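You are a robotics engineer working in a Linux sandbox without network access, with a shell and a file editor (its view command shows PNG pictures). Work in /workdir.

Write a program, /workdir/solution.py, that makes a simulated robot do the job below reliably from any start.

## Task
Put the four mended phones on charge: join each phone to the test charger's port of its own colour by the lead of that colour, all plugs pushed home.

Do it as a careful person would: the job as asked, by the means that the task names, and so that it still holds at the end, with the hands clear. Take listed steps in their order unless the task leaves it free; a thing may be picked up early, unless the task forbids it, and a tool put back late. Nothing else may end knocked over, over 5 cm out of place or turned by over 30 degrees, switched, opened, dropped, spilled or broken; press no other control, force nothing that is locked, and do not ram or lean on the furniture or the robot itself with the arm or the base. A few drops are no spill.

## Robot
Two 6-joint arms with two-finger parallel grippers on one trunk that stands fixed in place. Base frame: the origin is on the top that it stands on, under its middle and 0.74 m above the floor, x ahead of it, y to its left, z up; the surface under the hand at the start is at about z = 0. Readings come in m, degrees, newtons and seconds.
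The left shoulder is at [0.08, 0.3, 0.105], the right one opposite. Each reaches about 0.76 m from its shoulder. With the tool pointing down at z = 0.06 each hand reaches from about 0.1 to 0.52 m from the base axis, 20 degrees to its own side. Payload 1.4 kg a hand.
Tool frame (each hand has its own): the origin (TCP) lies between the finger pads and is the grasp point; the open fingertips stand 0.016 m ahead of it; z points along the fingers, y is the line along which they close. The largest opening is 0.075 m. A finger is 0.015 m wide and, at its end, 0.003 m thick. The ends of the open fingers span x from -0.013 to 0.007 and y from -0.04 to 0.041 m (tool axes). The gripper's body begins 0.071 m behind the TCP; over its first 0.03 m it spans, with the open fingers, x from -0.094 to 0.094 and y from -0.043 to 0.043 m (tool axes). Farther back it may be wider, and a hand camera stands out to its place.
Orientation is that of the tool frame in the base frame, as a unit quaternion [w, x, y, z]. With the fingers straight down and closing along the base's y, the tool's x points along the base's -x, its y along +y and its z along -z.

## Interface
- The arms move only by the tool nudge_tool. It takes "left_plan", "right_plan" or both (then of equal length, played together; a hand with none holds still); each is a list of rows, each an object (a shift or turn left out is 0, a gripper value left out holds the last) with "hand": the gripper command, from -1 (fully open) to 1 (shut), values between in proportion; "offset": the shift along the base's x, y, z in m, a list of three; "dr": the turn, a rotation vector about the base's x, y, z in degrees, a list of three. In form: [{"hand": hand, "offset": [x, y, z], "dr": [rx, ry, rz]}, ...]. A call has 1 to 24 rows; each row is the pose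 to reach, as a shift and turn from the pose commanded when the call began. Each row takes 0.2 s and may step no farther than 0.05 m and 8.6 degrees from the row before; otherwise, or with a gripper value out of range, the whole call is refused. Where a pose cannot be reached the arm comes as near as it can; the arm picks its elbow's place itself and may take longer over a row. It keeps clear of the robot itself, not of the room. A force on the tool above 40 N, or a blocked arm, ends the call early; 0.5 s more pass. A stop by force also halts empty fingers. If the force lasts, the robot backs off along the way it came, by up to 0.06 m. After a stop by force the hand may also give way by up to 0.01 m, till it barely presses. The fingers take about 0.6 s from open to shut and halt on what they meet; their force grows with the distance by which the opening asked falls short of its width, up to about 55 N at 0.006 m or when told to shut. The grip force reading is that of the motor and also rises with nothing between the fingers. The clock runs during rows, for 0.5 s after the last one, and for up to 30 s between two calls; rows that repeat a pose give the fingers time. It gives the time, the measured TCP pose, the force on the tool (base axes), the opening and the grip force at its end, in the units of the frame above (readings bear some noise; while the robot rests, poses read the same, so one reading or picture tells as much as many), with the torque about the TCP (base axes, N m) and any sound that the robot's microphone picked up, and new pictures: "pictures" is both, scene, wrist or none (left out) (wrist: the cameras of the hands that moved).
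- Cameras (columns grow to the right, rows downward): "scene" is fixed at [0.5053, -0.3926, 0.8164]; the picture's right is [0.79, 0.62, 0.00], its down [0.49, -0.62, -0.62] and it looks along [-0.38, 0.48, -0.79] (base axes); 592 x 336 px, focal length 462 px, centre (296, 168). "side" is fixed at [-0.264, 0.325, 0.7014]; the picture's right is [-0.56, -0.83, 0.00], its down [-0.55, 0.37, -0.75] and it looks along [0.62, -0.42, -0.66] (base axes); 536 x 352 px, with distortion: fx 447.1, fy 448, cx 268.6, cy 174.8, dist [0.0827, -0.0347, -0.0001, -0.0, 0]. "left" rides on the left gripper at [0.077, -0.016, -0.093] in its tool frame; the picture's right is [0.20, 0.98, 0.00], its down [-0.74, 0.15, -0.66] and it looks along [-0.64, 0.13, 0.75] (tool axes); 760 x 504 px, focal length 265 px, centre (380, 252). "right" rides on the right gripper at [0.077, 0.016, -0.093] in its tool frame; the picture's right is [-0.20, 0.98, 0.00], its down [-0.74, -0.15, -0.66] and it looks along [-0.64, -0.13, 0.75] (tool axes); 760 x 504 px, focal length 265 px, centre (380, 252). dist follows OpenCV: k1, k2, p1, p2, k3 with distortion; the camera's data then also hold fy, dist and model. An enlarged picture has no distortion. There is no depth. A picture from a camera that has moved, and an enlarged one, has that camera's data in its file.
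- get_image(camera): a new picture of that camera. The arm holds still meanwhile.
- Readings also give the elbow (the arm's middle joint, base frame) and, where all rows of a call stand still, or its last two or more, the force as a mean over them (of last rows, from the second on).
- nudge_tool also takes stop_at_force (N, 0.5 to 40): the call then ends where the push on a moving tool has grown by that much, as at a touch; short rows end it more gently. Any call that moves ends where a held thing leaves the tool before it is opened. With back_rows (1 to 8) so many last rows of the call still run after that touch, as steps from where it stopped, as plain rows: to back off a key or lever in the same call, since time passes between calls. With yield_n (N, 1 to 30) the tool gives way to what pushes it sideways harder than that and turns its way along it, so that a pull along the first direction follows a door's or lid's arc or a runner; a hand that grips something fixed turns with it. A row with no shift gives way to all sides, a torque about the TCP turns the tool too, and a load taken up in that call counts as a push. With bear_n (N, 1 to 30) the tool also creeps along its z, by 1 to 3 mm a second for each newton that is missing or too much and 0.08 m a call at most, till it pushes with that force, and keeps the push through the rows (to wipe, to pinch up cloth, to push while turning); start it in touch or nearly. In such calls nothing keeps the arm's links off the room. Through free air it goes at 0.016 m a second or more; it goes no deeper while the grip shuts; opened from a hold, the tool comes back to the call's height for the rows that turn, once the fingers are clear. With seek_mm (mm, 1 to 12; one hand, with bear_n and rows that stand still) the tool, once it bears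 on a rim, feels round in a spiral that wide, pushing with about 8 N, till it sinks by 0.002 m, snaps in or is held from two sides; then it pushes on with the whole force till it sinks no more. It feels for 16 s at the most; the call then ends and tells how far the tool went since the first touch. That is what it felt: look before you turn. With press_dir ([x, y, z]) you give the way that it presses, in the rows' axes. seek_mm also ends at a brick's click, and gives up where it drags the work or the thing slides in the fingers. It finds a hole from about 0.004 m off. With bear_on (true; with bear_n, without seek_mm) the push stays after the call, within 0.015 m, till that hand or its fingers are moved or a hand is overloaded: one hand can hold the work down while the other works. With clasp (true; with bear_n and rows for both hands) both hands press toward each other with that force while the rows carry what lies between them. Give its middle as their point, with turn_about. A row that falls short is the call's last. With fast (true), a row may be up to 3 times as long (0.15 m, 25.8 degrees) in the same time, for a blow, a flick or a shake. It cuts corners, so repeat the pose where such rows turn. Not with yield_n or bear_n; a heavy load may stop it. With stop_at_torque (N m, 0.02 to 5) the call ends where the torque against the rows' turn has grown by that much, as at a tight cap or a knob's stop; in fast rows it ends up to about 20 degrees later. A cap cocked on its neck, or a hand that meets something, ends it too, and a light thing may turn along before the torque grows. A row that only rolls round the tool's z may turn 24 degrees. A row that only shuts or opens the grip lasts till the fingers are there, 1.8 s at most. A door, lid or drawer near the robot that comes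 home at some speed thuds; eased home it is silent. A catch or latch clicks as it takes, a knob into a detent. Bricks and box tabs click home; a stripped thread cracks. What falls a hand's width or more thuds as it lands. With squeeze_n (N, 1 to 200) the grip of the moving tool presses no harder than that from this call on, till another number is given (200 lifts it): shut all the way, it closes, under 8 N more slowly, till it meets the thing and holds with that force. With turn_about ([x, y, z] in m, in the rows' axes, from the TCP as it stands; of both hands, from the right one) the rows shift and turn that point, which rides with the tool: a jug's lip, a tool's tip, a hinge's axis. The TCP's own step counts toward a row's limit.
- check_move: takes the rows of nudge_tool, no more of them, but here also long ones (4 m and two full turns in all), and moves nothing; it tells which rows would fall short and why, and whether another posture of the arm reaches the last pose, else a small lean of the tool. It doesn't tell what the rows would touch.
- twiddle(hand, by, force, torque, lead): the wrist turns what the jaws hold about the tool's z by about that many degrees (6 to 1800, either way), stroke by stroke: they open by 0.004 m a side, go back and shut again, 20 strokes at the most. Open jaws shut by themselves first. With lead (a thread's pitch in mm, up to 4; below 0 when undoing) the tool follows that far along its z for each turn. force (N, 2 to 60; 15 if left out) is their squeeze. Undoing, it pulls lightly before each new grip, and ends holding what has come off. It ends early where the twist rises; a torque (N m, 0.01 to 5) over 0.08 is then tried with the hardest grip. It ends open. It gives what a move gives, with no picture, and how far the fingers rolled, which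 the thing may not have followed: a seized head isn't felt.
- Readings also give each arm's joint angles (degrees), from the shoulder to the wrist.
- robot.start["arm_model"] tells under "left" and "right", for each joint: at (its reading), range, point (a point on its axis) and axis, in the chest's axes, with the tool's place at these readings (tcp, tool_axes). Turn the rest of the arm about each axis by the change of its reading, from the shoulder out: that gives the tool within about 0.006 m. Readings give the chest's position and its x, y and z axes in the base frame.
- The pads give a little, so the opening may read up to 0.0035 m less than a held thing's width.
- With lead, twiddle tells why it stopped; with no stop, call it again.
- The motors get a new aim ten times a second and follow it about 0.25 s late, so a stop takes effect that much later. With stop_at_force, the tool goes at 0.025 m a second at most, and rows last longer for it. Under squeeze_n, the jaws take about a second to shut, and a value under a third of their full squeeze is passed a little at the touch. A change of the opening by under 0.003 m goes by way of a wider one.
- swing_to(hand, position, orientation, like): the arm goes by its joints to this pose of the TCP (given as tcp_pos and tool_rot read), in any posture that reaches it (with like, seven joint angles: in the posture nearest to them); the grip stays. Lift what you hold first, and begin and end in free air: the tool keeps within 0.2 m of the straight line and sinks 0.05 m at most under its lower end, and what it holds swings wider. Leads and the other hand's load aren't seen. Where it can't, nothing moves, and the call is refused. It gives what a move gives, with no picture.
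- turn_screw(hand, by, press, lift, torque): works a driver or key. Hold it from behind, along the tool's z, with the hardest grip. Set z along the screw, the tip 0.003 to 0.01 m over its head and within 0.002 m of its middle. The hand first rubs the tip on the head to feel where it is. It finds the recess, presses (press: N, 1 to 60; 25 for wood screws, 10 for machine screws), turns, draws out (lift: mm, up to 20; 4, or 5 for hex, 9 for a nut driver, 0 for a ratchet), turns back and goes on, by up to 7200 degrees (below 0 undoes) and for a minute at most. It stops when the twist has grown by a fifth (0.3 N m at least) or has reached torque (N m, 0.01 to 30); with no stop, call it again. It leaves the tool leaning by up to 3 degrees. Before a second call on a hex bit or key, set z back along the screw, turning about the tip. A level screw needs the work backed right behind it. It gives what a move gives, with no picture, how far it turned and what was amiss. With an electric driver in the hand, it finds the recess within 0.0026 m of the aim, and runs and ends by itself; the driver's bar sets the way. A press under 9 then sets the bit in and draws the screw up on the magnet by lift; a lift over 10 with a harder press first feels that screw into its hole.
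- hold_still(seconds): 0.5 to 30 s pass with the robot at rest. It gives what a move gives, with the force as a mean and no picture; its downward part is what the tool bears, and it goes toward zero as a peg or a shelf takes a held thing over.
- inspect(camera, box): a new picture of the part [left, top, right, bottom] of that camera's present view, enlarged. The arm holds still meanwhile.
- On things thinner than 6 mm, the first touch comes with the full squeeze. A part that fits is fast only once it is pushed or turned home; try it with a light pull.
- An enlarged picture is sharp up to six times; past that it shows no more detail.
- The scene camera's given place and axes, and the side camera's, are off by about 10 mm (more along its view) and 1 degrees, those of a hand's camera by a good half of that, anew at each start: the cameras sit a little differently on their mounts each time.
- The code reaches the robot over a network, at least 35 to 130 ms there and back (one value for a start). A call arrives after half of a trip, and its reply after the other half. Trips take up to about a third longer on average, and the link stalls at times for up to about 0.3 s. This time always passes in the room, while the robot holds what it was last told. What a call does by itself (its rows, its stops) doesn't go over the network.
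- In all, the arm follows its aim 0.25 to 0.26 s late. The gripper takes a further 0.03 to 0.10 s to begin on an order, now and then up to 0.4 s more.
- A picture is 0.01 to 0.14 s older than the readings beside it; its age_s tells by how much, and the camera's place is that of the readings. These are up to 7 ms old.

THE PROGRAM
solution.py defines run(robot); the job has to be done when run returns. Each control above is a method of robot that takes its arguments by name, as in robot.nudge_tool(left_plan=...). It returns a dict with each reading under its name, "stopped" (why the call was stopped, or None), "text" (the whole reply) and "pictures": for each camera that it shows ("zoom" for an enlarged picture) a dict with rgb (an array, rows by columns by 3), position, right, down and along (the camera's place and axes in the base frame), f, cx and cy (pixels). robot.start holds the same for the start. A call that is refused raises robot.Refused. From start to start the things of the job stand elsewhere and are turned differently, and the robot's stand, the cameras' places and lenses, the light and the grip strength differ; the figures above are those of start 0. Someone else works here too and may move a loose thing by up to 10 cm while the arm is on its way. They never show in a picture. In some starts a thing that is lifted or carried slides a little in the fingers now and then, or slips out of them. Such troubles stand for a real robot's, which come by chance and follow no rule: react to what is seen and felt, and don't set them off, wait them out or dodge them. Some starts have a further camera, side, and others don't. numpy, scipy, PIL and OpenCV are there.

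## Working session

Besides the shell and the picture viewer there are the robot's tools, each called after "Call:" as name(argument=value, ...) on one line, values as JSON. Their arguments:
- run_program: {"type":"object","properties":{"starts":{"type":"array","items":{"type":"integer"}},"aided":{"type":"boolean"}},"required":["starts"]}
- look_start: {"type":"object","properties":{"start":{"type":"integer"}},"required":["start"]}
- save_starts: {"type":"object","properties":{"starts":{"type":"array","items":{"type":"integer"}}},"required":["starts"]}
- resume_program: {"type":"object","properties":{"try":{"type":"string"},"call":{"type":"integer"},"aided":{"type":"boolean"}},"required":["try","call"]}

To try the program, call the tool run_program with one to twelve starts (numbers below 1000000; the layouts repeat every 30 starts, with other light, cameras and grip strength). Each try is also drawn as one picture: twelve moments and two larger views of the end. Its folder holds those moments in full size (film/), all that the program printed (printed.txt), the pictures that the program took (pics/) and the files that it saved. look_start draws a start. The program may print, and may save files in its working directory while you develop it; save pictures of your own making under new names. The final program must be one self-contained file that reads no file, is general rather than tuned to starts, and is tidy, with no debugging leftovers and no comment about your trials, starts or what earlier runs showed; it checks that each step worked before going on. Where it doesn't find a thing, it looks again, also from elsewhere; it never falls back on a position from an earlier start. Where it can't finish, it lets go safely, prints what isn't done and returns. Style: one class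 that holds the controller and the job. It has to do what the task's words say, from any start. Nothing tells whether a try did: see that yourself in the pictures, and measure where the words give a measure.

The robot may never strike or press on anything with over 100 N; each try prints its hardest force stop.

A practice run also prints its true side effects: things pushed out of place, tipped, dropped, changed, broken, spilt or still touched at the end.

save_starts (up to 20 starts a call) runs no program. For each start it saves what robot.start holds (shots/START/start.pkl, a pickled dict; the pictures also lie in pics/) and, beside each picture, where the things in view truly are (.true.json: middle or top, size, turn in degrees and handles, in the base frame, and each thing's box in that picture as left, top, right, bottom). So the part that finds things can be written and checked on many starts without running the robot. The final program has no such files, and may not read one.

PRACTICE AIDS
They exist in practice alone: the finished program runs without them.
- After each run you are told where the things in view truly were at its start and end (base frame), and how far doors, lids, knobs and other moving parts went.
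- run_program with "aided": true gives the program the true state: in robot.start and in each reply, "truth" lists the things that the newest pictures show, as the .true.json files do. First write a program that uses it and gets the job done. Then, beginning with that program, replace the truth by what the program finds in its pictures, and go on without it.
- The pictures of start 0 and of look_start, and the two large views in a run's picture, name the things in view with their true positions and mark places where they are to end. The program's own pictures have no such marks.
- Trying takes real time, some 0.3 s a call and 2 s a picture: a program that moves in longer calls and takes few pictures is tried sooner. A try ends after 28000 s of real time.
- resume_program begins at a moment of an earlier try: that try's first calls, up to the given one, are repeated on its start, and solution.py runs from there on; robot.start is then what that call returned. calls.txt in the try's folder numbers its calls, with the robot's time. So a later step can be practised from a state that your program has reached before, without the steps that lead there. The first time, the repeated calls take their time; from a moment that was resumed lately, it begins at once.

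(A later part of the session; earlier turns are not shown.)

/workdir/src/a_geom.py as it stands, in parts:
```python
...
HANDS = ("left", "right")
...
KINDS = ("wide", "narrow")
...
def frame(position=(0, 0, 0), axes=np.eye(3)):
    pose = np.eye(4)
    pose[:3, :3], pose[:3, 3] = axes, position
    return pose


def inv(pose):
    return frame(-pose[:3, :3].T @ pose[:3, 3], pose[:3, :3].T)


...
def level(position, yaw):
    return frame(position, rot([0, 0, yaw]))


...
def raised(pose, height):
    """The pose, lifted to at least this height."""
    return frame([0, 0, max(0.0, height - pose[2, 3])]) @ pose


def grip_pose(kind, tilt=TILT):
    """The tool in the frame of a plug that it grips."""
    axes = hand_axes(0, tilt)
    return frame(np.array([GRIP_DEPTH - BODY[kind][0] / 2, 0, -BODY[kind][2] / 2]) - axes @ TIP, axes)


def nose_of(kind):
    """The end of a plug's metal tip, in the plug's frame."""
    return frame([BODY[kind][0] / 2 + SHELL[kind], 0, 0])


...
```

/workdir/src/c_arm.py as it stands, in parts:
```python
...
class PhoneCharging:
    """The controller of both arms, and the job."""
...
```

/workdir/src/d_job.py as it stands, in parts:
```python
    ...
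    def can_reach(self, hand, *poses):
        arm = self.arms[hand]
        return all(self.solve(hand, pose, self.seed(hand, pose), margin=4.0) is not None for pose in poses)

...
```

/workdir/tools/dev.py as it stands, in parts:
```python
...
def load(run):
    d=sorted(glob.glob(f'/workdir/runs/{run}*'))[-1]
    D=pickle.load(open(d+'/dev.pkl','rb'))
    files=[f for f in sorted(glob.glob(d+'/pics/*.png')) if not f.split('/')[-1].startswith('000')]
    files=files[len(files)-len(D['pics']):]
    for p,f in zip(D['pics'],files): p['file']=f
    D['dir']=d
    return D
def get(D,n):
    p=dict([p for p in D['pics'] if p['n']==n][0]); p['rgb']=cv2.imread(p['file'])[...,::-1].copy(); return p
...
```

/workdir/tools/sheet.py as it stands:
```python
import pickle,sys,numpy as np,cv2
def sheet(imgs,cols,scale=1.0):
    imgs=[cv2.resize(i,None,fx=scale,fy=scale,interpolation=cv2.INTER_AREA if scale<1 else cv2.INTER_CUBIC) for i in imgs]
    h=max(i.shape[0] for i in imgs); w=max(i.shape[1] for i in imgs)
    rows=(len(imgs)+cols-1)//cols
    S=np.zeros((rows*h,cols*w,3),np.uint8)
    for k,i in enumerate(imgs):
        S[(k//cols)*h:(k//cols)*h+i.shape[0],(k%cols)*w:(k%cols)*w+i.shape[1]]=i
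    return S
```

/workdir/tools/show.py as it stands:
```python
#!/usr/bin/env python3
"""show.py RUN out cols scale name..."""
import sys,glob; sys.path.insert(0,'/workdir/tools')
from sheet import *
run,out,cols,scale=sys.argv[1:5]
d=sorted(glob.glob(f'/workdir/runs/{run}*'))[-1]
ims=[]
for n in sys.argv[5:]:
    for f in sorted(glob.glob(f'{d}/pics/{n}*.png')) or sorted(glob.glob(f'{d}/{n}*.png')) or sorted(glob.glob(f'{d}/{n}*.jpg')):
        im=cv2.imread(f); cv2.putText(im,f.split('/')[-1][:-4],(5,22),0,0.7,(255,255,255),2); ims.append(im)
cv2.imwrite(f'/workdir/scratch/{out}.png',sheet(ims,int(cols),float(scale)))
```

View /workdir/start0/pics/000_scene.png

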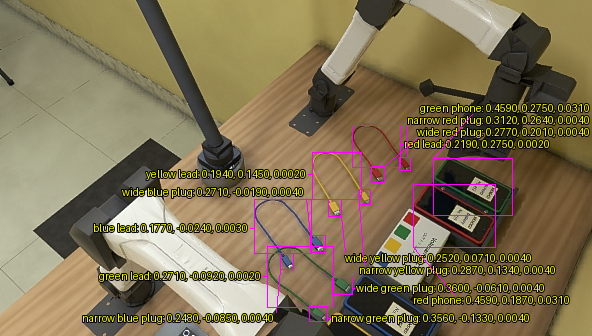

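```bash
cd /workdir; ls runs | tr '\n' ' '; ls runs/020_start17 runs/020_start17/pics; ls shots | tr '\n' ' '; cat scratch/e9.py; cat scratch/lay.py; ls shots/0 shots/0/pics; python3 -c "
import json;print(json.dumps(json.load(open('shots/0/pics/000_scene.true.json')))[:3000])"
```

```text
002_start1 004_start0 005_start0 006_start0 007_start0 008_start0 008_start1 009_start0 009_start1 010_start0 011_start0 012_start0 013_start0 014_start0 015_start0 016_start0 017_start0 018_start0 019_start0 020_start12 020_start13 020_start16 020_start17 020_start2 020_start20 020_start23 020_start27 020_start3 020_start4 020_start6 020_start9 runs/020_start17:
calls.txt
dev.pkl
film
film.png
pics
printed.txt
solution.py

runs/020_start17/pics:
000_left.json
000_left.png
000_right.json
000_right.png
000_scene.json
000_scene.png
000_side.json
000_side.png
002_zoom.json
002_zoom.png
005_zoom.json
005_zoom.png
006_zoom.json
006_zoom.png
007_zoom.json
007_zoom.png
009_zoom.json
009_zoom.png
010_zoom.json
010_zoom.png
011_zoom.json
011_zoom.png
014_zoom.json
014_zoom.png
015_zoom.json
015_zoom.png
016_zoom.json
016_zoom.png
020_zoom.json
020_zoom.png
022_zoom.json
022_zoom.png
023_zoom.json
023_zoom.png
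024_zoom.json
024_zoom.png
027_zoom.json
027_zoom.png
028_zoom.json
028_zoom.png
030_zoom.json
030_zoom.png
031_zoom.json
031_zoom.png
0 1 10 11 12 13 14 15 16 17 18 19 2 20 21 22 23 24 25 26 27 28 29 3 4 5 6 7 8 9 def experiment(job):
    job.survey(); job.mark('survey')
    mid=job.middle()[1,3]; job.note=lambda *w:None
    for h,y in (('right',mid-0.17),('right',mid-0.03),('left',mid+0.05),('left',mid+0.19)):
        pose=frame([job.row[0,3]-0.085,y,0.12],hand_axes(0,-20))
        print(h,y,job.can_reach(h,pose))
        if job.can_reach(h,pose):
            job.travel(h,pose); job.look(h); job.look(h,[0,-0.33,1],2.0)
    job.mark('seen')
exec(open('/workdir/tools/dev.py').read())
out=[]
COL=dict(red=(40,40,220),green=(40,160,40),blue=(220,80,30),yellow=(0,190,230))
for s in range(30):
    T={}
    for f in glob.glob(f'/workdir/shots/{s}/pics/*.true.json'):
        for t in json.load(open(f))['things']: T[t['name']]=t
    im=np.full((250,440,3),255,np.uint8)
    def P(p): return (int((0.42-p[1])*550),int((0.50-p[0])*550))
    off=dict(green=.215,red=.127,blue=-.127,yellow=-.215)
    ph=([(T[c+' phone']['centre'],c) for c in off if c+' phone' in T]+[([0.56,0.275],'green')])[0]; fx=ph[0][0]-0.074; cy=ph[0][1]-off[ph[1]]
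    for c,y in list(off.items())+[('red',.054),('green',.018),('yellow',-.018),('blue',-.054)]:
        w=0.036 if abs(y)>0.1 else 0.013
        cv2.rectangle(im,P((fx,cy+y+w)),P((fx+0.03,cy+y-w)),COL[c],-1)
    for c in COL:
        ends=[]
        for k,W in (('wide',9),('narrow',5)):
            t=T.get(f'{k} {c} plug')
            if not t: continue
            a=np.radians(t['yaw']+90); d=np.array([np.cos(a),np.sin(a),0]); m=np.array(t['centre'])
            cv2.line(im,P(m-d*0.012),P(m+d*0.015),COL[c],W); ends.append((m,d))
        if len(ends)==2:
            d=ends[0][1]; mid=(ends[0][0]+ends[1][0])/2-d*0.105; r=(ends[0][0]-ends[1][0])/2
            pts=[ends[0][0]]+[mid+r*np.cos(a)-d*0.036*np.sin(a) for a in np.linspace(0,np.pi,9)]+[ends[1][0]]
            cv2.polylines(im,[np.array([P(p) for p in pts])],False,COL[c],2)
    cv2.circle(im,P((0.08,0.3)),8,(0,0,0),-1); cv2.circle(im,P((0.08,-0.3)),8,(0,0,0),-1)
    cv2.putText(im,str(s),(5,22),0,0.8,(0,0,0),2); cv2.rectangle(im,(0,0),(439,249),(0,0,0),1); out.append(im)
save(out,5,0.85)
shots/0:
pics
start.pkl

shots/0/pics:
000_left.json
000_left.png
000_left.true.json
000_right.json
000_right.png
000_right.true.json
000_scene.json
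000_scene.png
000_scene.true.json
000_side.json
000_side.png
000_side.true.json
{"time_s": 0.0, "things": [{"name": "green lead", "centre": [0.271, -0.092, 0.002], "corners": [[0.228, -0.116, 0.002], [0.339, -0.132, 0.004], [0.341, -0.06, 0.004], [0.228, -0.063, 0.002]], "top_z": 0.005, "box": [267, 246, 333, 307]}, {"name": "wide green plug", "centre": [0.36, -0.061, 0.004], "size": [0.016, 0.008, 0.042], "yaw": -93.0, "tilt": 90, "foot_top_z": [0.0, 0.008], "box": [332, 277, 352, 294]}, {"name": "narrow green plug", "centre": [0.356, -0.133, 0.004], "size": [0.012, 0.007, 0.038], "yaw": -93.0, "tilt": 90, "foot_top_z": [0.0, 0.007], "box": [309, 306, 327, 321]}, {"name": "red lead", "centre": [0.219, 0.275, 0.002], "corners": [[0.17, 0.274, 0.002], [0.26, 0.21, 0.004], [0.297, 0.272, 0.004], [0.19, 0.318, 0.002]], "top_z": 0.005, "box": [352, 125, 400, 167]}, {"name": "wide red plug", "centre": [0.277, 0.201, 0.004], "size": [0.016, 0.008, 0.042], "yaw": -119.0, "tilt": 90, "foot_top_z": [0.0, 0.008], "box": [371, 166, 384, 182]}, {"name": "narrow red plug", "centre": [0.312, 0.264, 0.004], "size": [0.012, 0.007, 0.038], "yaw": -119.0, "tilt": 90, "foot_top_z": [0.0, 0.007], "box": [399, 157, 410, 170]}, {"name": "blue lead", "centre": [0.177, -0.024, 0.003], "corners": [[0.124, -0.032, 0.002], [0.232, -0.08, 0.005], [0.253, -0.013, 0.004], [0.141, 0.013, 0.002]], "top_z": 0.006, "box": [254, 199, 311, 253]}, {"name": "wide blue plug", "centre": [0.271, -0.019, 0.004], "size": [0.016, 0.008, 0.042], "yaw": -110.0, "tilt": 90, "foot_top_z": [0.0, 0.008], "box": [310, 235, 325, 252]}, {"name": "narrow blue plug", "centre": [0.248, -0.085, 0.004], "size": [0.012, 0.007, 0.038], "yaw": -109.0, "tilt": 87, "foot_top_z": [0.0, 0.009], "box": [280, 253, 293, 269]}, {"name": "yellow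 lead", "centre": [0.194, 0.145, 0.002], "corners": [[0.142, 0.153, 0.002], [0.235, 0.08, 0.004], [0.273, 0.142, 0.004], [0.166, 0.189, 0.002]], "top_z": 0.005, "box": [312, 152, 361, 199]}, {"name": "wide yellow plug", "centre": [0.252, 0.071, 0.004], "size": [0.016, 0.008, 0.042], "yaw": -120.0, "tilt": 90, "foot_top_z": [0.0, 0.008], "box": [328, 199, 341, 216]}, {"name": "narrow yellow plug", "centre": [0.287, 0.134, 0.004], "size": [0.012, 0.007, 0.038], "yaw": -120.0, "tilt": 90, "foot_top_z": [0.0, 0.007], "box": [359, 189, 370, 204]}, {"name": "green phone", "centre": [0.459, 0.275, 0.031], "size": [0.072, 0.148, 0.014], "yaw": -90.0, "tilt": 0, "foot_top_z": [0.024, 0.038], "box": [433, 158, 512, 215]}, {"name": "large camera", "centre": [0.365, -0.309, 0.016], "size": [0.015, 0.015, 0.006], "yaw": -86.0, "tilt": 0, "foot_top_z": [0.013, 0.019]}, {"name": "logic board", "centre": [0.365, -0.365, 0.015], "size": [0.034, 0.036, 0.004], "yaw": -86.0, "tilt": 0, "foot_top_z": [0.013, 0.017]}, {"name": "red phone", "centre": [0.459, 0.187, 0.031], "size": [0.072, 0.148, 0.014], "yaw": -90.0, "tilt": 0, "foot_top_z": [0.024, 0.038], "box": [413, 184, 495, 247]}]}
```

```bash
cd /workdir; python3 scratch/lay.py; echo ok
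```

```text
ok
```

View /workdir/scratch/a.png

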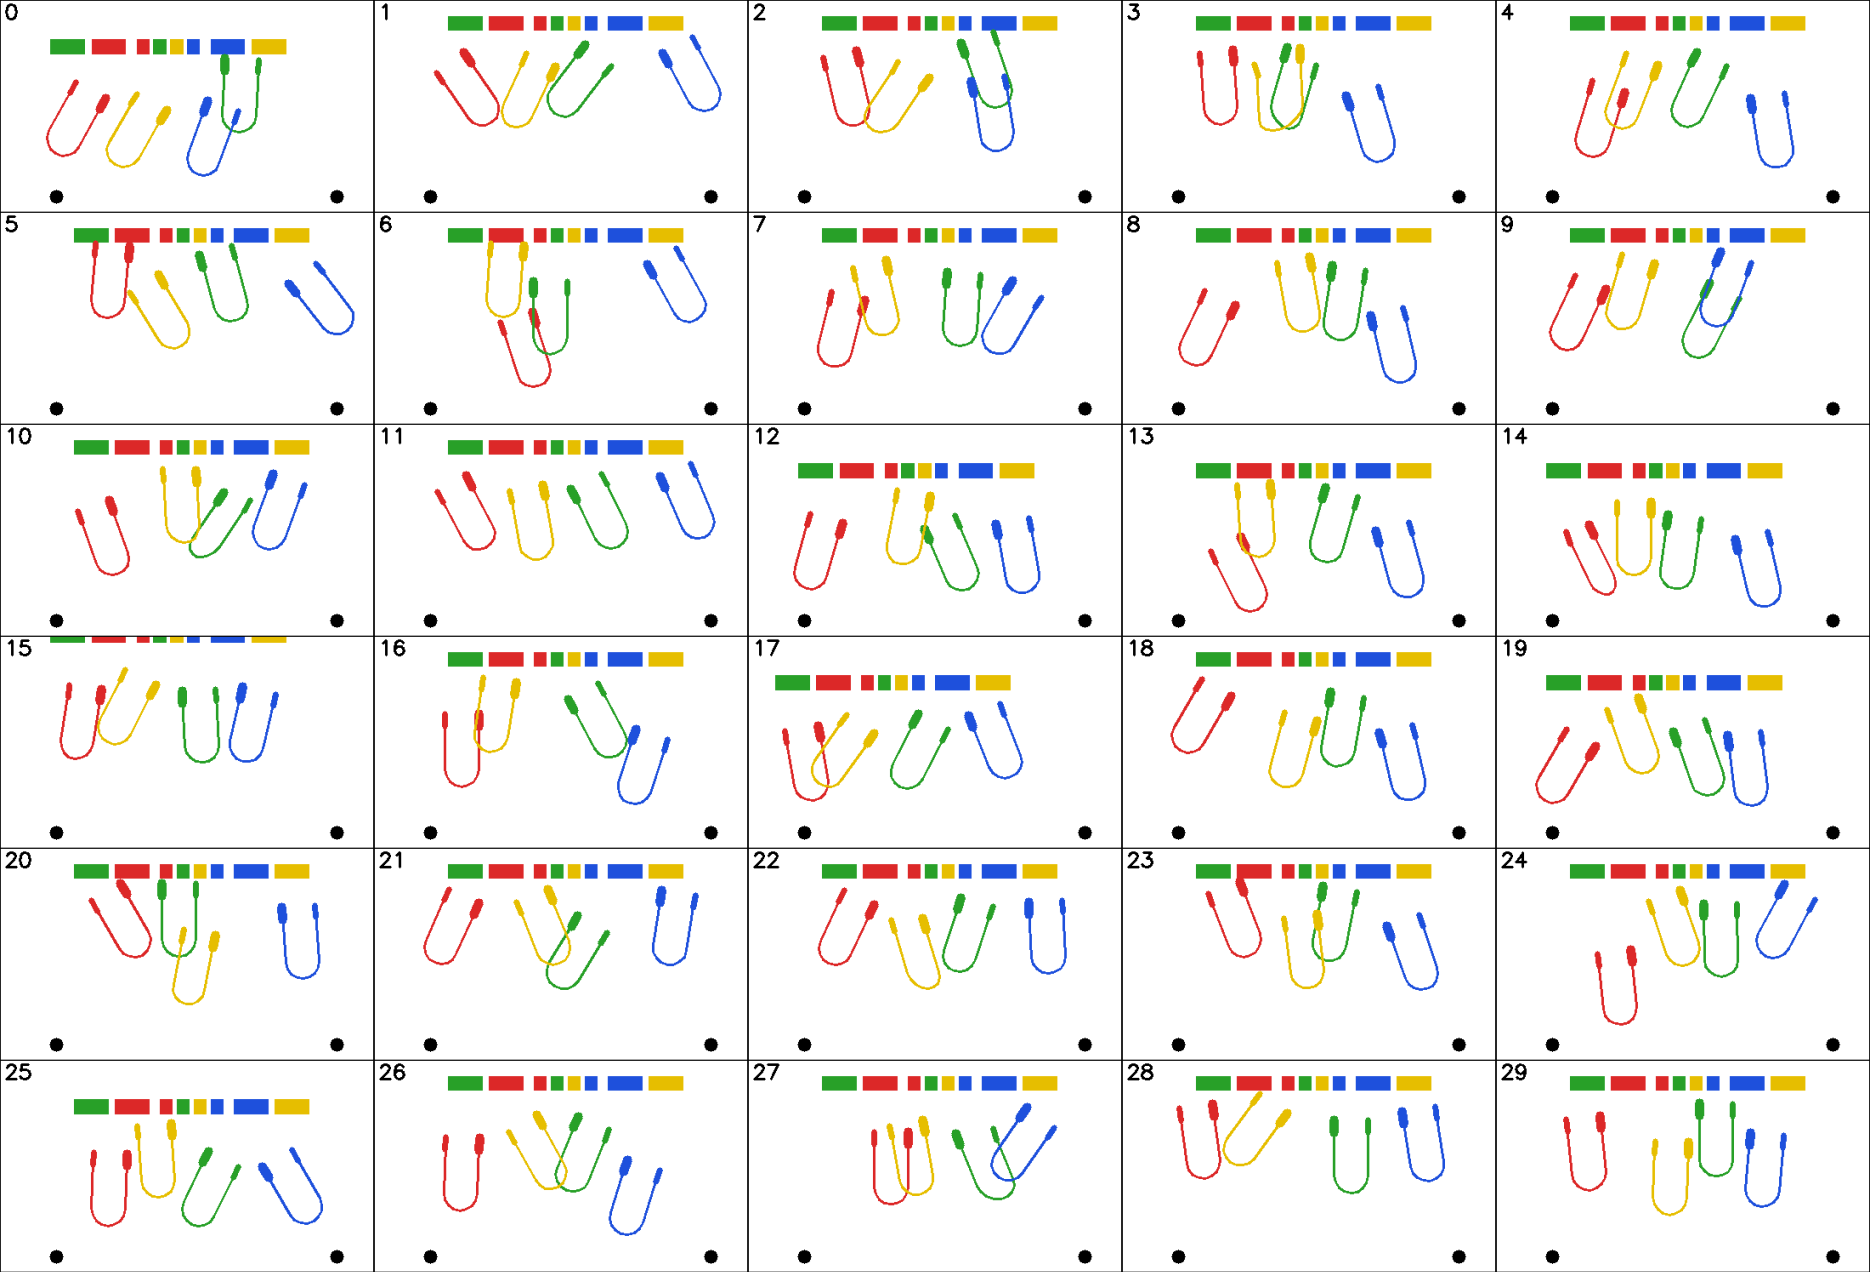

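```bash
cd /workdir; ls runs/014_start0/pics | grep png | tr '\n' ' '; echo; ls runs/016_start0/pics | grep png | tr '\n' ' '; echo; tail -40 runs/014_start0/printed.txt | cut -c1-200
```

```text
000_left.png 000_right.png 000_scene.png 000_side.png 002_zoom.png 005_zoom.png 006_zoom.png 008_zoom.png 009_zoom.png 012_zoom.png 013_zoom.png 017_zoom.png 019_zoom.png 020_zoom.png 021_zoom.png 024_zoom.png 025_zoom.png 027_zoom.png 028_zoom.png 031_right.png 033_right.png 037_left.png 040_left.png 042_left.png 045_zoom.png 047_zoom.png 058_left.png 062_zoom.png 064_zoom.png 070_zoom.png 074_zoom.png 076_zoom.png 078_zoom.png 
079_zoom.png 081_zoom.png 083_zoom.png 086_zoom.png 088_zoom.png 089_zoom.png 091_zoom.png 092_zoom.png 095_zoom.png 097_zoom.png 099_zoom.png 102_zoom.png 104_zoom.png 106_zoom.png 107_zoom.png 
left_tool_rot: [0.089, 0.017, 0.996, 0.004]
left_ft_force: [-0.8, 1.2, 0.4]
left_ft_torque: [-0.01, -0.03, 0.02]
left_grip_width: 0.0747
left_grip_force: 0.1
left_joint angles: [-0.7, 6.9, 0.0, 94.4, 68.6, 90.1, -2.7]
left_elbow: [0.1141, 0.3057, 0.3646]
right_tcp_pos: [0.3651, -0.1662, 0.0388]
right_tool_rot: [0.112, 0.003, 0.994, -0.017]
right_ft_force: [-0.4, -1.2, -1.0]
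right_ft_torque: [-0.06, 0.01, 0.05]
right_grip_width: 0.0112
right_grip_force: 54.4
right_joint angles: [24.2, 14.7, 0.0, 106.9, 47.6, 97.1, 23.8]
right_elbow: [0.1405, -0.2627, 0.3604]
right joints allow a turn about the tool's z of: [90.0, -150.0]
chest position: [-0.0, -0.0, 0.1049]
chest axes: [[1.0, 0.0, 0.0], [0.0, 1.0, 0.0], [0.0, 0.0, 1.0]]
stops so far: 1
stopped in row 7 (right hand): the arm was blocked; the commanded pose is now the measured one
Traceback (most recent call last):
  File "solution.py", line 1120, in run
    try: experiment(job)
         ~~~~~~~~~~^^^^^
  File "solution.py", line 1128, in experiment
    job.plug_in(name)
    ~~~~~~~~~~~^^^^^^
  File "solution.py", line 1073, in plug_in
    return self.insert()
           ~~~~~~~~~~~^^
  File "solution.py", line 1051, in insert
    if self.push_home(port):
       ~~~~~~~~~~~~~~^^^^^^
  File "solution.py", line 1036, in push_home
    home = self.press(port, across, min(depth + 0.002, shell), np.linspace(force, goal, 6 if not force else 4))
  File "solution.py", line 1025, in press
    reply = self.send(hand, aims + [aims[-1]])
  File "solution.py", line 625, in send
    raise Trouble(f"the {hand} arm did not get through its move")
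<run_path>.Trouble: the right arm did not get through its move
```

```bash
cd /workdir; python3 tools/show.py 014_start0 a 4 0.6 062 064 070 074 076 083 086 088 028 002 045 047
```

```text
(no output)
```

View /workdir/scratch/a.png

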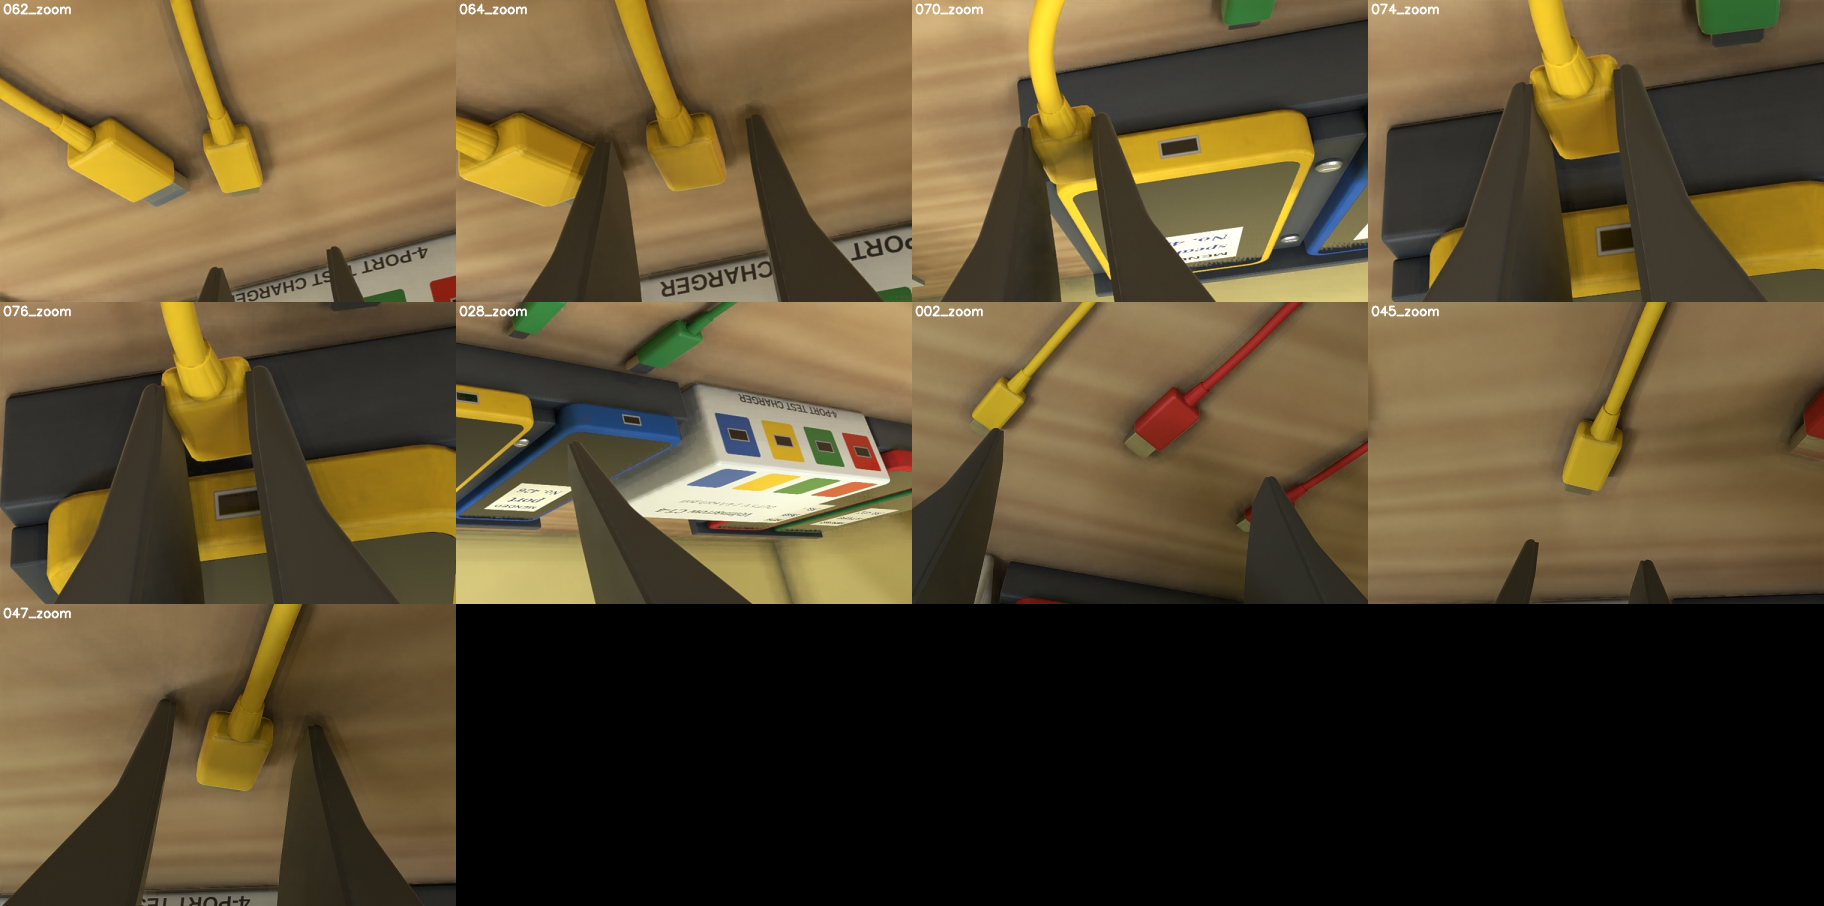

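```bash
cd /workdir; python3 tools/show.py 020_start17 a 5 0.5 002 005 006 007 009 010 011 014 015 016 020 022 023 024 027 028 030 031 000_left 000_right; head -c 1500 runs/020_start17/printed.txt
```

```text
[3|2] fingers left [-13.25   9.84  44.99] [22.44 63.11 21.33]
[23|19] fingers right [-10.69  -6.61   6.03] [-0.28 78.2  -0.17]
[31|27] calib 26 [ 1.46  0.69 -0.87  1.53 -0.72 -2.5 ] [-7.3   1.31  3.31] [ 0.14 -0.52  0.7   2.71 -0.4   0.9 ] [-5.05 -1.9   2.14] 
 row 0.37558775001320055 -1.5563152836668646 {('blue', 'narrow'): [375.4, -24.4, 31.0], ('blue', 'wide'): [376.5, 47.0, 31.3], ('green', 'wide'): [378.7, 117.7, 30.9], ('red', 'narrow'): [381.9, 225.2, 30.5], ('red', 'wide'): [379.7, 153.2, 30.7], ('yellow', 'narrow'): [372.6, -108.2, 31.5], ('yellow', 'wide'): [377.6, 81.9, 31.1]} 
 rms [1.03 0.34 1.32 0.92 0.58 0.43]
MARK survey 27
right -0.09966982486526353 False
right 0.04033017513473648 False
left 0.12033017513473648 False
left 0.2603301751347365 False
MARK seen 27
Traceback (most recent call last):
  File "solution.py", line 1122, in run
    job.dump()
    ~~~~~~~~^^
  File "solution.py", line 1115, in dump
    pickle.dump(dict(pics=self.pics, state=self.state(), marks=self.marks), open('dev.pkl', 'wb'))
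    ~~~~~~~~~~~^^^^^^^^^^^^^^^^^^^^^^^^^^^^^^^^^^^^^^^^^^^^^^^^^^^^^^^^^^^^^^^^^^^^^^^^^^^^^^^^^^^
AttributeError: Can't get local object 'experiment.<locals>.<lambda>'
```

View /workdir/scratch/a.png

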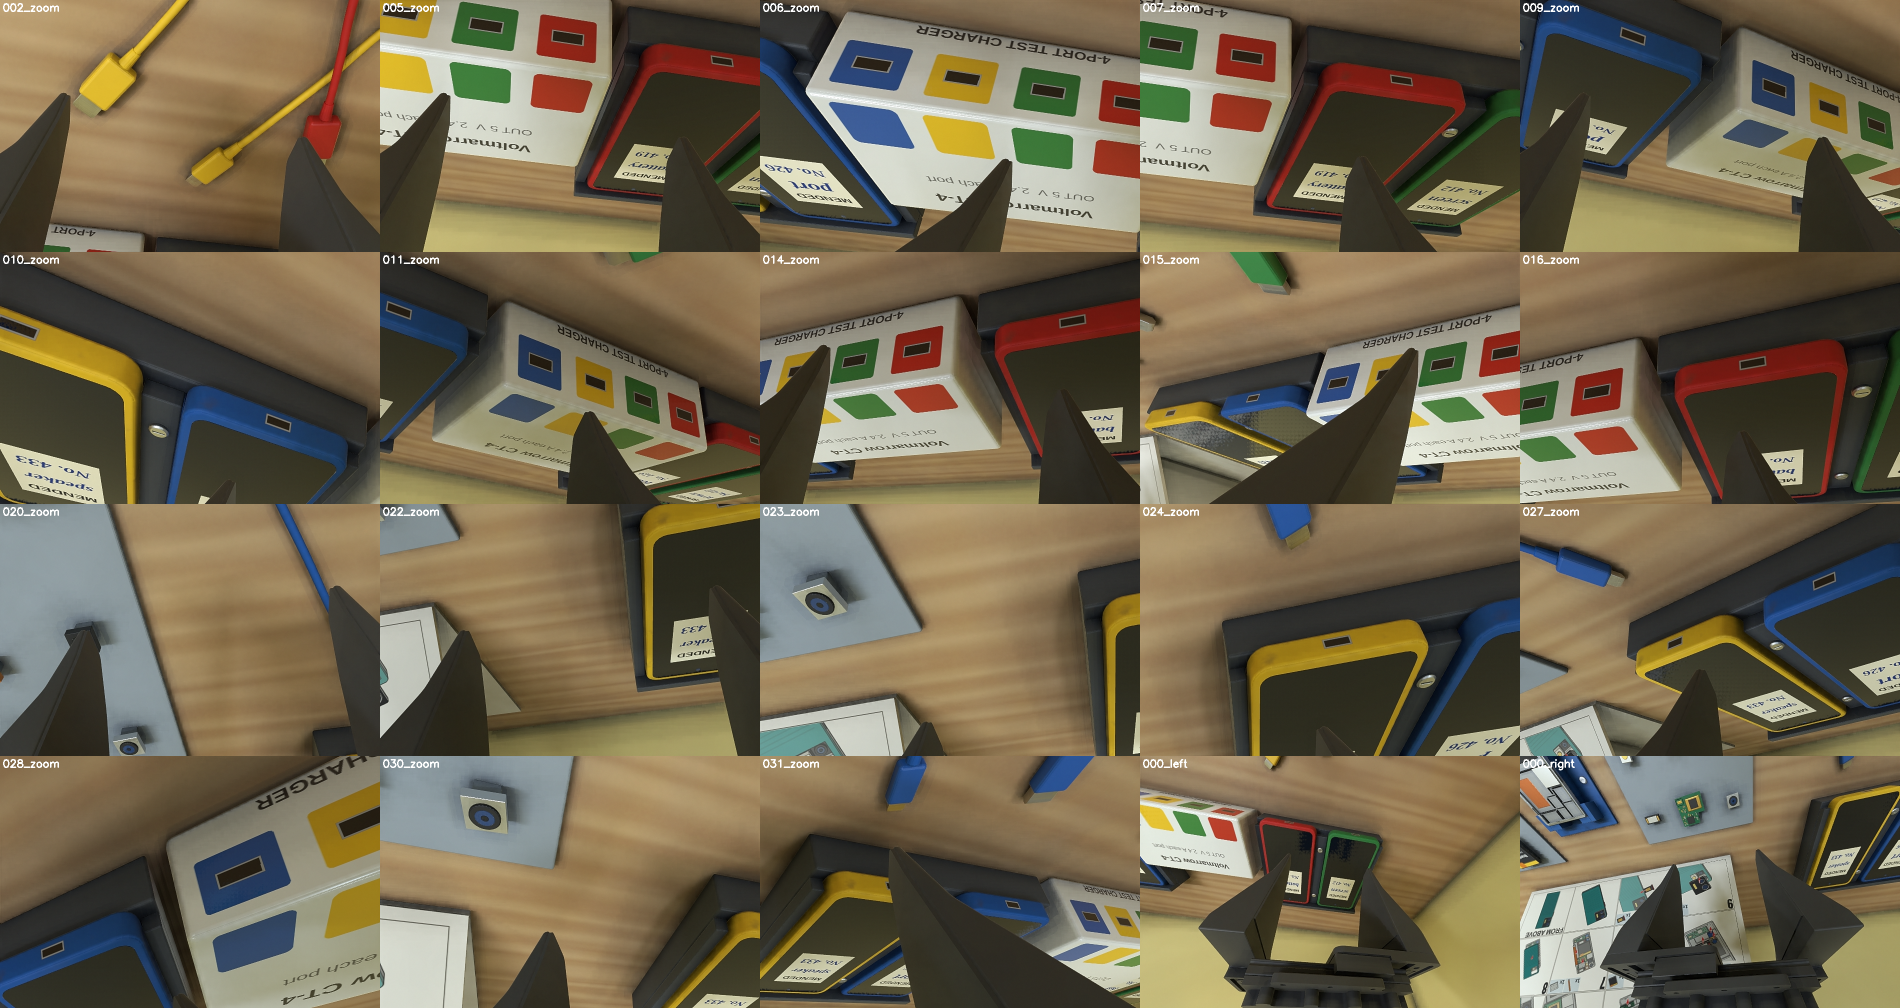

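```bash
cd /workdir; cat > scratch/reach2.py <<'E'
exec(open('/workdir/tools/dev.py').read())
class R: pass
def truth(s):
    T={}
    for f in glob.glob(f'/workdir/shots/{s}/pics/*.true.json'):
        for t in json.load(open(f))['things']: T[t['name']]=t
    return T
off=dict(green=.215,red=.127,blue=-.127,yellow=-.215); offw=dict(red=.054,green=.018,yellow=-.018,blue=-.054)
if __name__=='__main__':
  for s in range(30):
    r=R(); r.start=pickle.load(open(f'/workdir/shots/{s}/start.pkl','rb')); j=PhoneCharging(r); T=truth(s)
    if s==0: print(np.degrees(j.arms['left']['range']).T)
    ph=([(T[c+' phone']['centre'],c) for c in off if c+' phone' in T]+[([0.459,0.275],'green')])[0]; fx=ph[0][0]-0.074; cy=ph[0][1]-off[ph[1]]
    out=[]
    for c in ('red','yellow','green','blue'):
        for k in KINDS:
            t=T.get(f'{k} {c} plug')
            if not t: out.append('?'); continue
            p=level(t['centre'],np.radians(t['yaw']+90)); g=grip_pose(k)
            port=level([fx,cy+(off if k=='narrow' else offw)[c],0.031],0)@inv(nose_of(k))@g
            a=''.join(h[0] for h in HANDS if j.can_reach(h,p@g,raised(p@g,0.082)))
            b=''.join(h[0] for h in HANDS if j.can_reach(h,frame([0.025,0,0])@port))
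            out.append(f"{c[0]}{k[0]}:{a}>{b}{'' if set(a)&set(b) else '!'}".ljust(10))
    g=grip_pose('narrow')
    pk=[''.join(h[0] for h in HANDS if j.can_reach(h,p@g,raised(p@g,0.082))) for p in (level([fx-0.185,cy+0.03,0.004],0),level([fx-0.185,cy+0.03,0.004],0.5),level([fx-0.185,cy-0.03,0.004],-0.5))]
    print(s,round(fx,3),round(cy,2),*out,pk)
E
python3 scratch/reach2.py
```

```text
[[-148.  -88.    2.  -88.    2. -118.]
 [ 173.  118.  175.   88.  178.  118.]]
0 0.385 0.06 rw:l>lr    rn:l>l     yw:lr>lr   yn:l>r!    gw:lr>lr   gn:lr>l    bw:lr>lr   bn:lr>lr   ['lr', 'lr', 'lr']
1 0.435 0.01 rw:l>lr    rn:l>l     yw:lr>lr   yn:l>r!    gw:lr>lr   gn:lr>l    bw:r>lr    bn:r>r     ['lr', 'lr', 'lr']
2 0.435 0.01 rw:l>lr    rn:l>l     yw:lr>lr   yn:l>r!    gw:lr>lr   gn:r>l!    bw:lr>lr   bn:r>r     ['lr', 'lr', 'lr']
3 0.435 0.01 rw:l>lr    rn:l>l     yw:lr>lr   yn:lr>r    gw:lr>lr   gn:lr>l    bw:lr>lr   bn:r>r     ['lr', 'lr', 'lr']
4 0.435 0.01 rw:l>lr    rn:l>l     yw:lr>lr   yn:l>r!    gw:lr>lr   gn:lr>l    bw:lr>lr   bn:r>r     ['lr', 'lr', 'lr']
5 0.435 0.01 rw:l>lr    rn:l>l     yw:lr>lr   yn:lr>r    gw:lr>lr   gn:r>l!    bw:r>lr    bn:r>r     ['lr', 'lr', 'lr']
6 0.435 0.01 rw:lr>lr   rn:lr>l    yw:l>lr    yn:l>r!    gw:lr>lr   gn:lr>l    bw:r>lr    bn:r>r     ['lr', 'lr', 'lr']
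7 0.435 0.01 rw:l>lr    rn:l>l     yw:lr>lr   yn:l>r!    gw:lr>lr   gn:lr>l    bw:lr>lr   bn:r>r     ['lr', 'lr', 'lr']
8 0.435 0.01 rw:l>lr    rn:l>l     yw:lr>lr   yn:lr>r    gw:lr>lr   gn:lr>l    bw:lr>lr   bn:r>r     ['lr', 'lr', 'lr']
9 0.435 0.01 rw:l>lr    rn:l>l     yw:lr>lr   yn:l>r!    gw:lr>lr   gn:lr>l    bw:lr>lr   bn:lr>r    ['lr', 'lr', 'lr']
10 0.435 0.01 rw:l>lr    rn:l>l     yw:lr>lr   yn:lr>r    gw:lr>lr   gn:lr>l    bw:r>lr    bn:r>r     ['lr', 'lr', 'lr']
11 0.435 0.01 rw:l>lr    rn:l>l     yw:lr>lr   yn:lr>r    gw:lr>lr   gn:r>l!    bw:r>lr    bn:r>r     ['lr', 'lr', 'lr']
12 0.385 0.06 rw:l>lr    rn:l>l     yw:lr>lr   yn:lr>r    gw:lr>lr   gn:lr>l    bw:lr>lr   bn:r>lr    ['lr', 'lr', 'lr']
13 0.385 0.01 rw:lr>lr   rn:l>l     yw:lr>lr   yn:l>r!    gw:lr>lr   gn:lr>l    bw:lr>lr   bn:r>lr    ['lr', 'lr', 'lr']
14 0.385 0.06 rw:l>lr    rn:l>l     yw:lr>lr   yn:l>r!    gw:lr>lr   gn:lr>l    bw:lr>lr   bn:r>lr    ['lr', 'lr', 'lr']
15 0.385 0.06 rw:l>lr    rn:l>l     yw:l>lr    yn:l>r!    gw:lr>lr   gn:lr>l    bw:lr>lr   bn:r>lr    ['lr', 'lr', 'lr']
16 0.435 0.01 rw:l>lr    rn:l>l     yw:l>lr    yn:l>r!    gw:lr>lr   gn:r>l!    bw:lr>lr   bn:r>r     ['lr', 'lr', 'lr']
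17 0.385 0.11 rw:l>l     rn:l>l     yw:l>lr    yn:l>lr    gw:lr>lr   gn:lr>l    bw:lr>lr   bn:r>lr    ['lr', 'lr', 'lr']
18 0.435 0.01 rw:l>lr    rn:l>l     yw:lr>lr   yn:lr>r    gw:lr>lr   gn:lr>l    bw:r>lr    bn:r>r     ['lr', 'lr', 'lr']
19 0.385 0.06 rw:l>lr    rn:l>l     yw:lr>lr   yn:l>r!    gw:lr>lr   gn:lr>l    bw:lr>lr   bn:r>lr    ['lr', 'lr', 'lr']
20 0.435 0.01 rw:l>lr    rn:l>l     yw:lr>lr   yn:lr>r    gw:lr>lr   gn:lr>l    bw:r>lr    bn:r>r     ['lr', 'lr', 'lr']
21 0.435 0.01 rw:l>lr    rn:l>l     yw:lr>lr   yn:lr>r    gw:lr>lr   gn:lr>l    bw:r>lr    bn:r>r     ['lr', 'lr', 'lr']
22 0.435 0.01 rw:l>lr    rn:l>l     yw:lr>lr   yn:lr>r    gw:lr>lr   gn:lr>l    bw:r>lr    bn:r>r     ['lr', 'lr', 'lr']
23 0.435 0.01 rw:l>lr    rn:l>l     yw:lr>lr   yn:lr>r    gw:lr>lr   gn:lr>l    bw:r>lr    bn:r>r     ['lr', 'lr', 'lr']
24 0.435 0.01 rw:lr>lr   rn:l>l     yw:lr>lr   yn:lr>r    gw:lr>lr   gn:lr>l    bw:r>lr    bn:r>r     ['lr', 'lr', 'lr']
25 0.385 0.01 rw:lr>lr   rn:l>l     yw:lr>lr   yn:lr>r    gw:lr>lr   gn:lr>l    bw:r>lr    bn:r>lr    ['lr', 'lr', 'lr']
26 0.435 0.01 rw:l>lr    rn:l>l     yw:lr>lr   yn:lr>r    gw:lr>lr   gn:lr>l    bw:lr>lr   bn:lr>r    ['lr', 'lr', 'lr']
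27 0.435 0.01 rw:lr>lr   rn:l>l     yw:lr>lr   yn:lr>r    gw:lr>lr   gn:lr>l    bw:r>lr    bn:r>r     ['lr', 'lr', 'lr']
28 0.435 0.01 rw:l>lr    rn:l>l     yw:l>lr    yn:l>r!    gw:lr>lr   gn:lr>l    bw:r>lr    bn:r>r     ['lr', 'lr', 'lr']
29 0.435 0.01 rw:l>lr    rn:l>l     yw:lr>lr   yn:lr>r    gw:lr>lr   gn:lr>l    bw:lr>lr   bn:r>r     ['lr', 'lr', 'lr']
```

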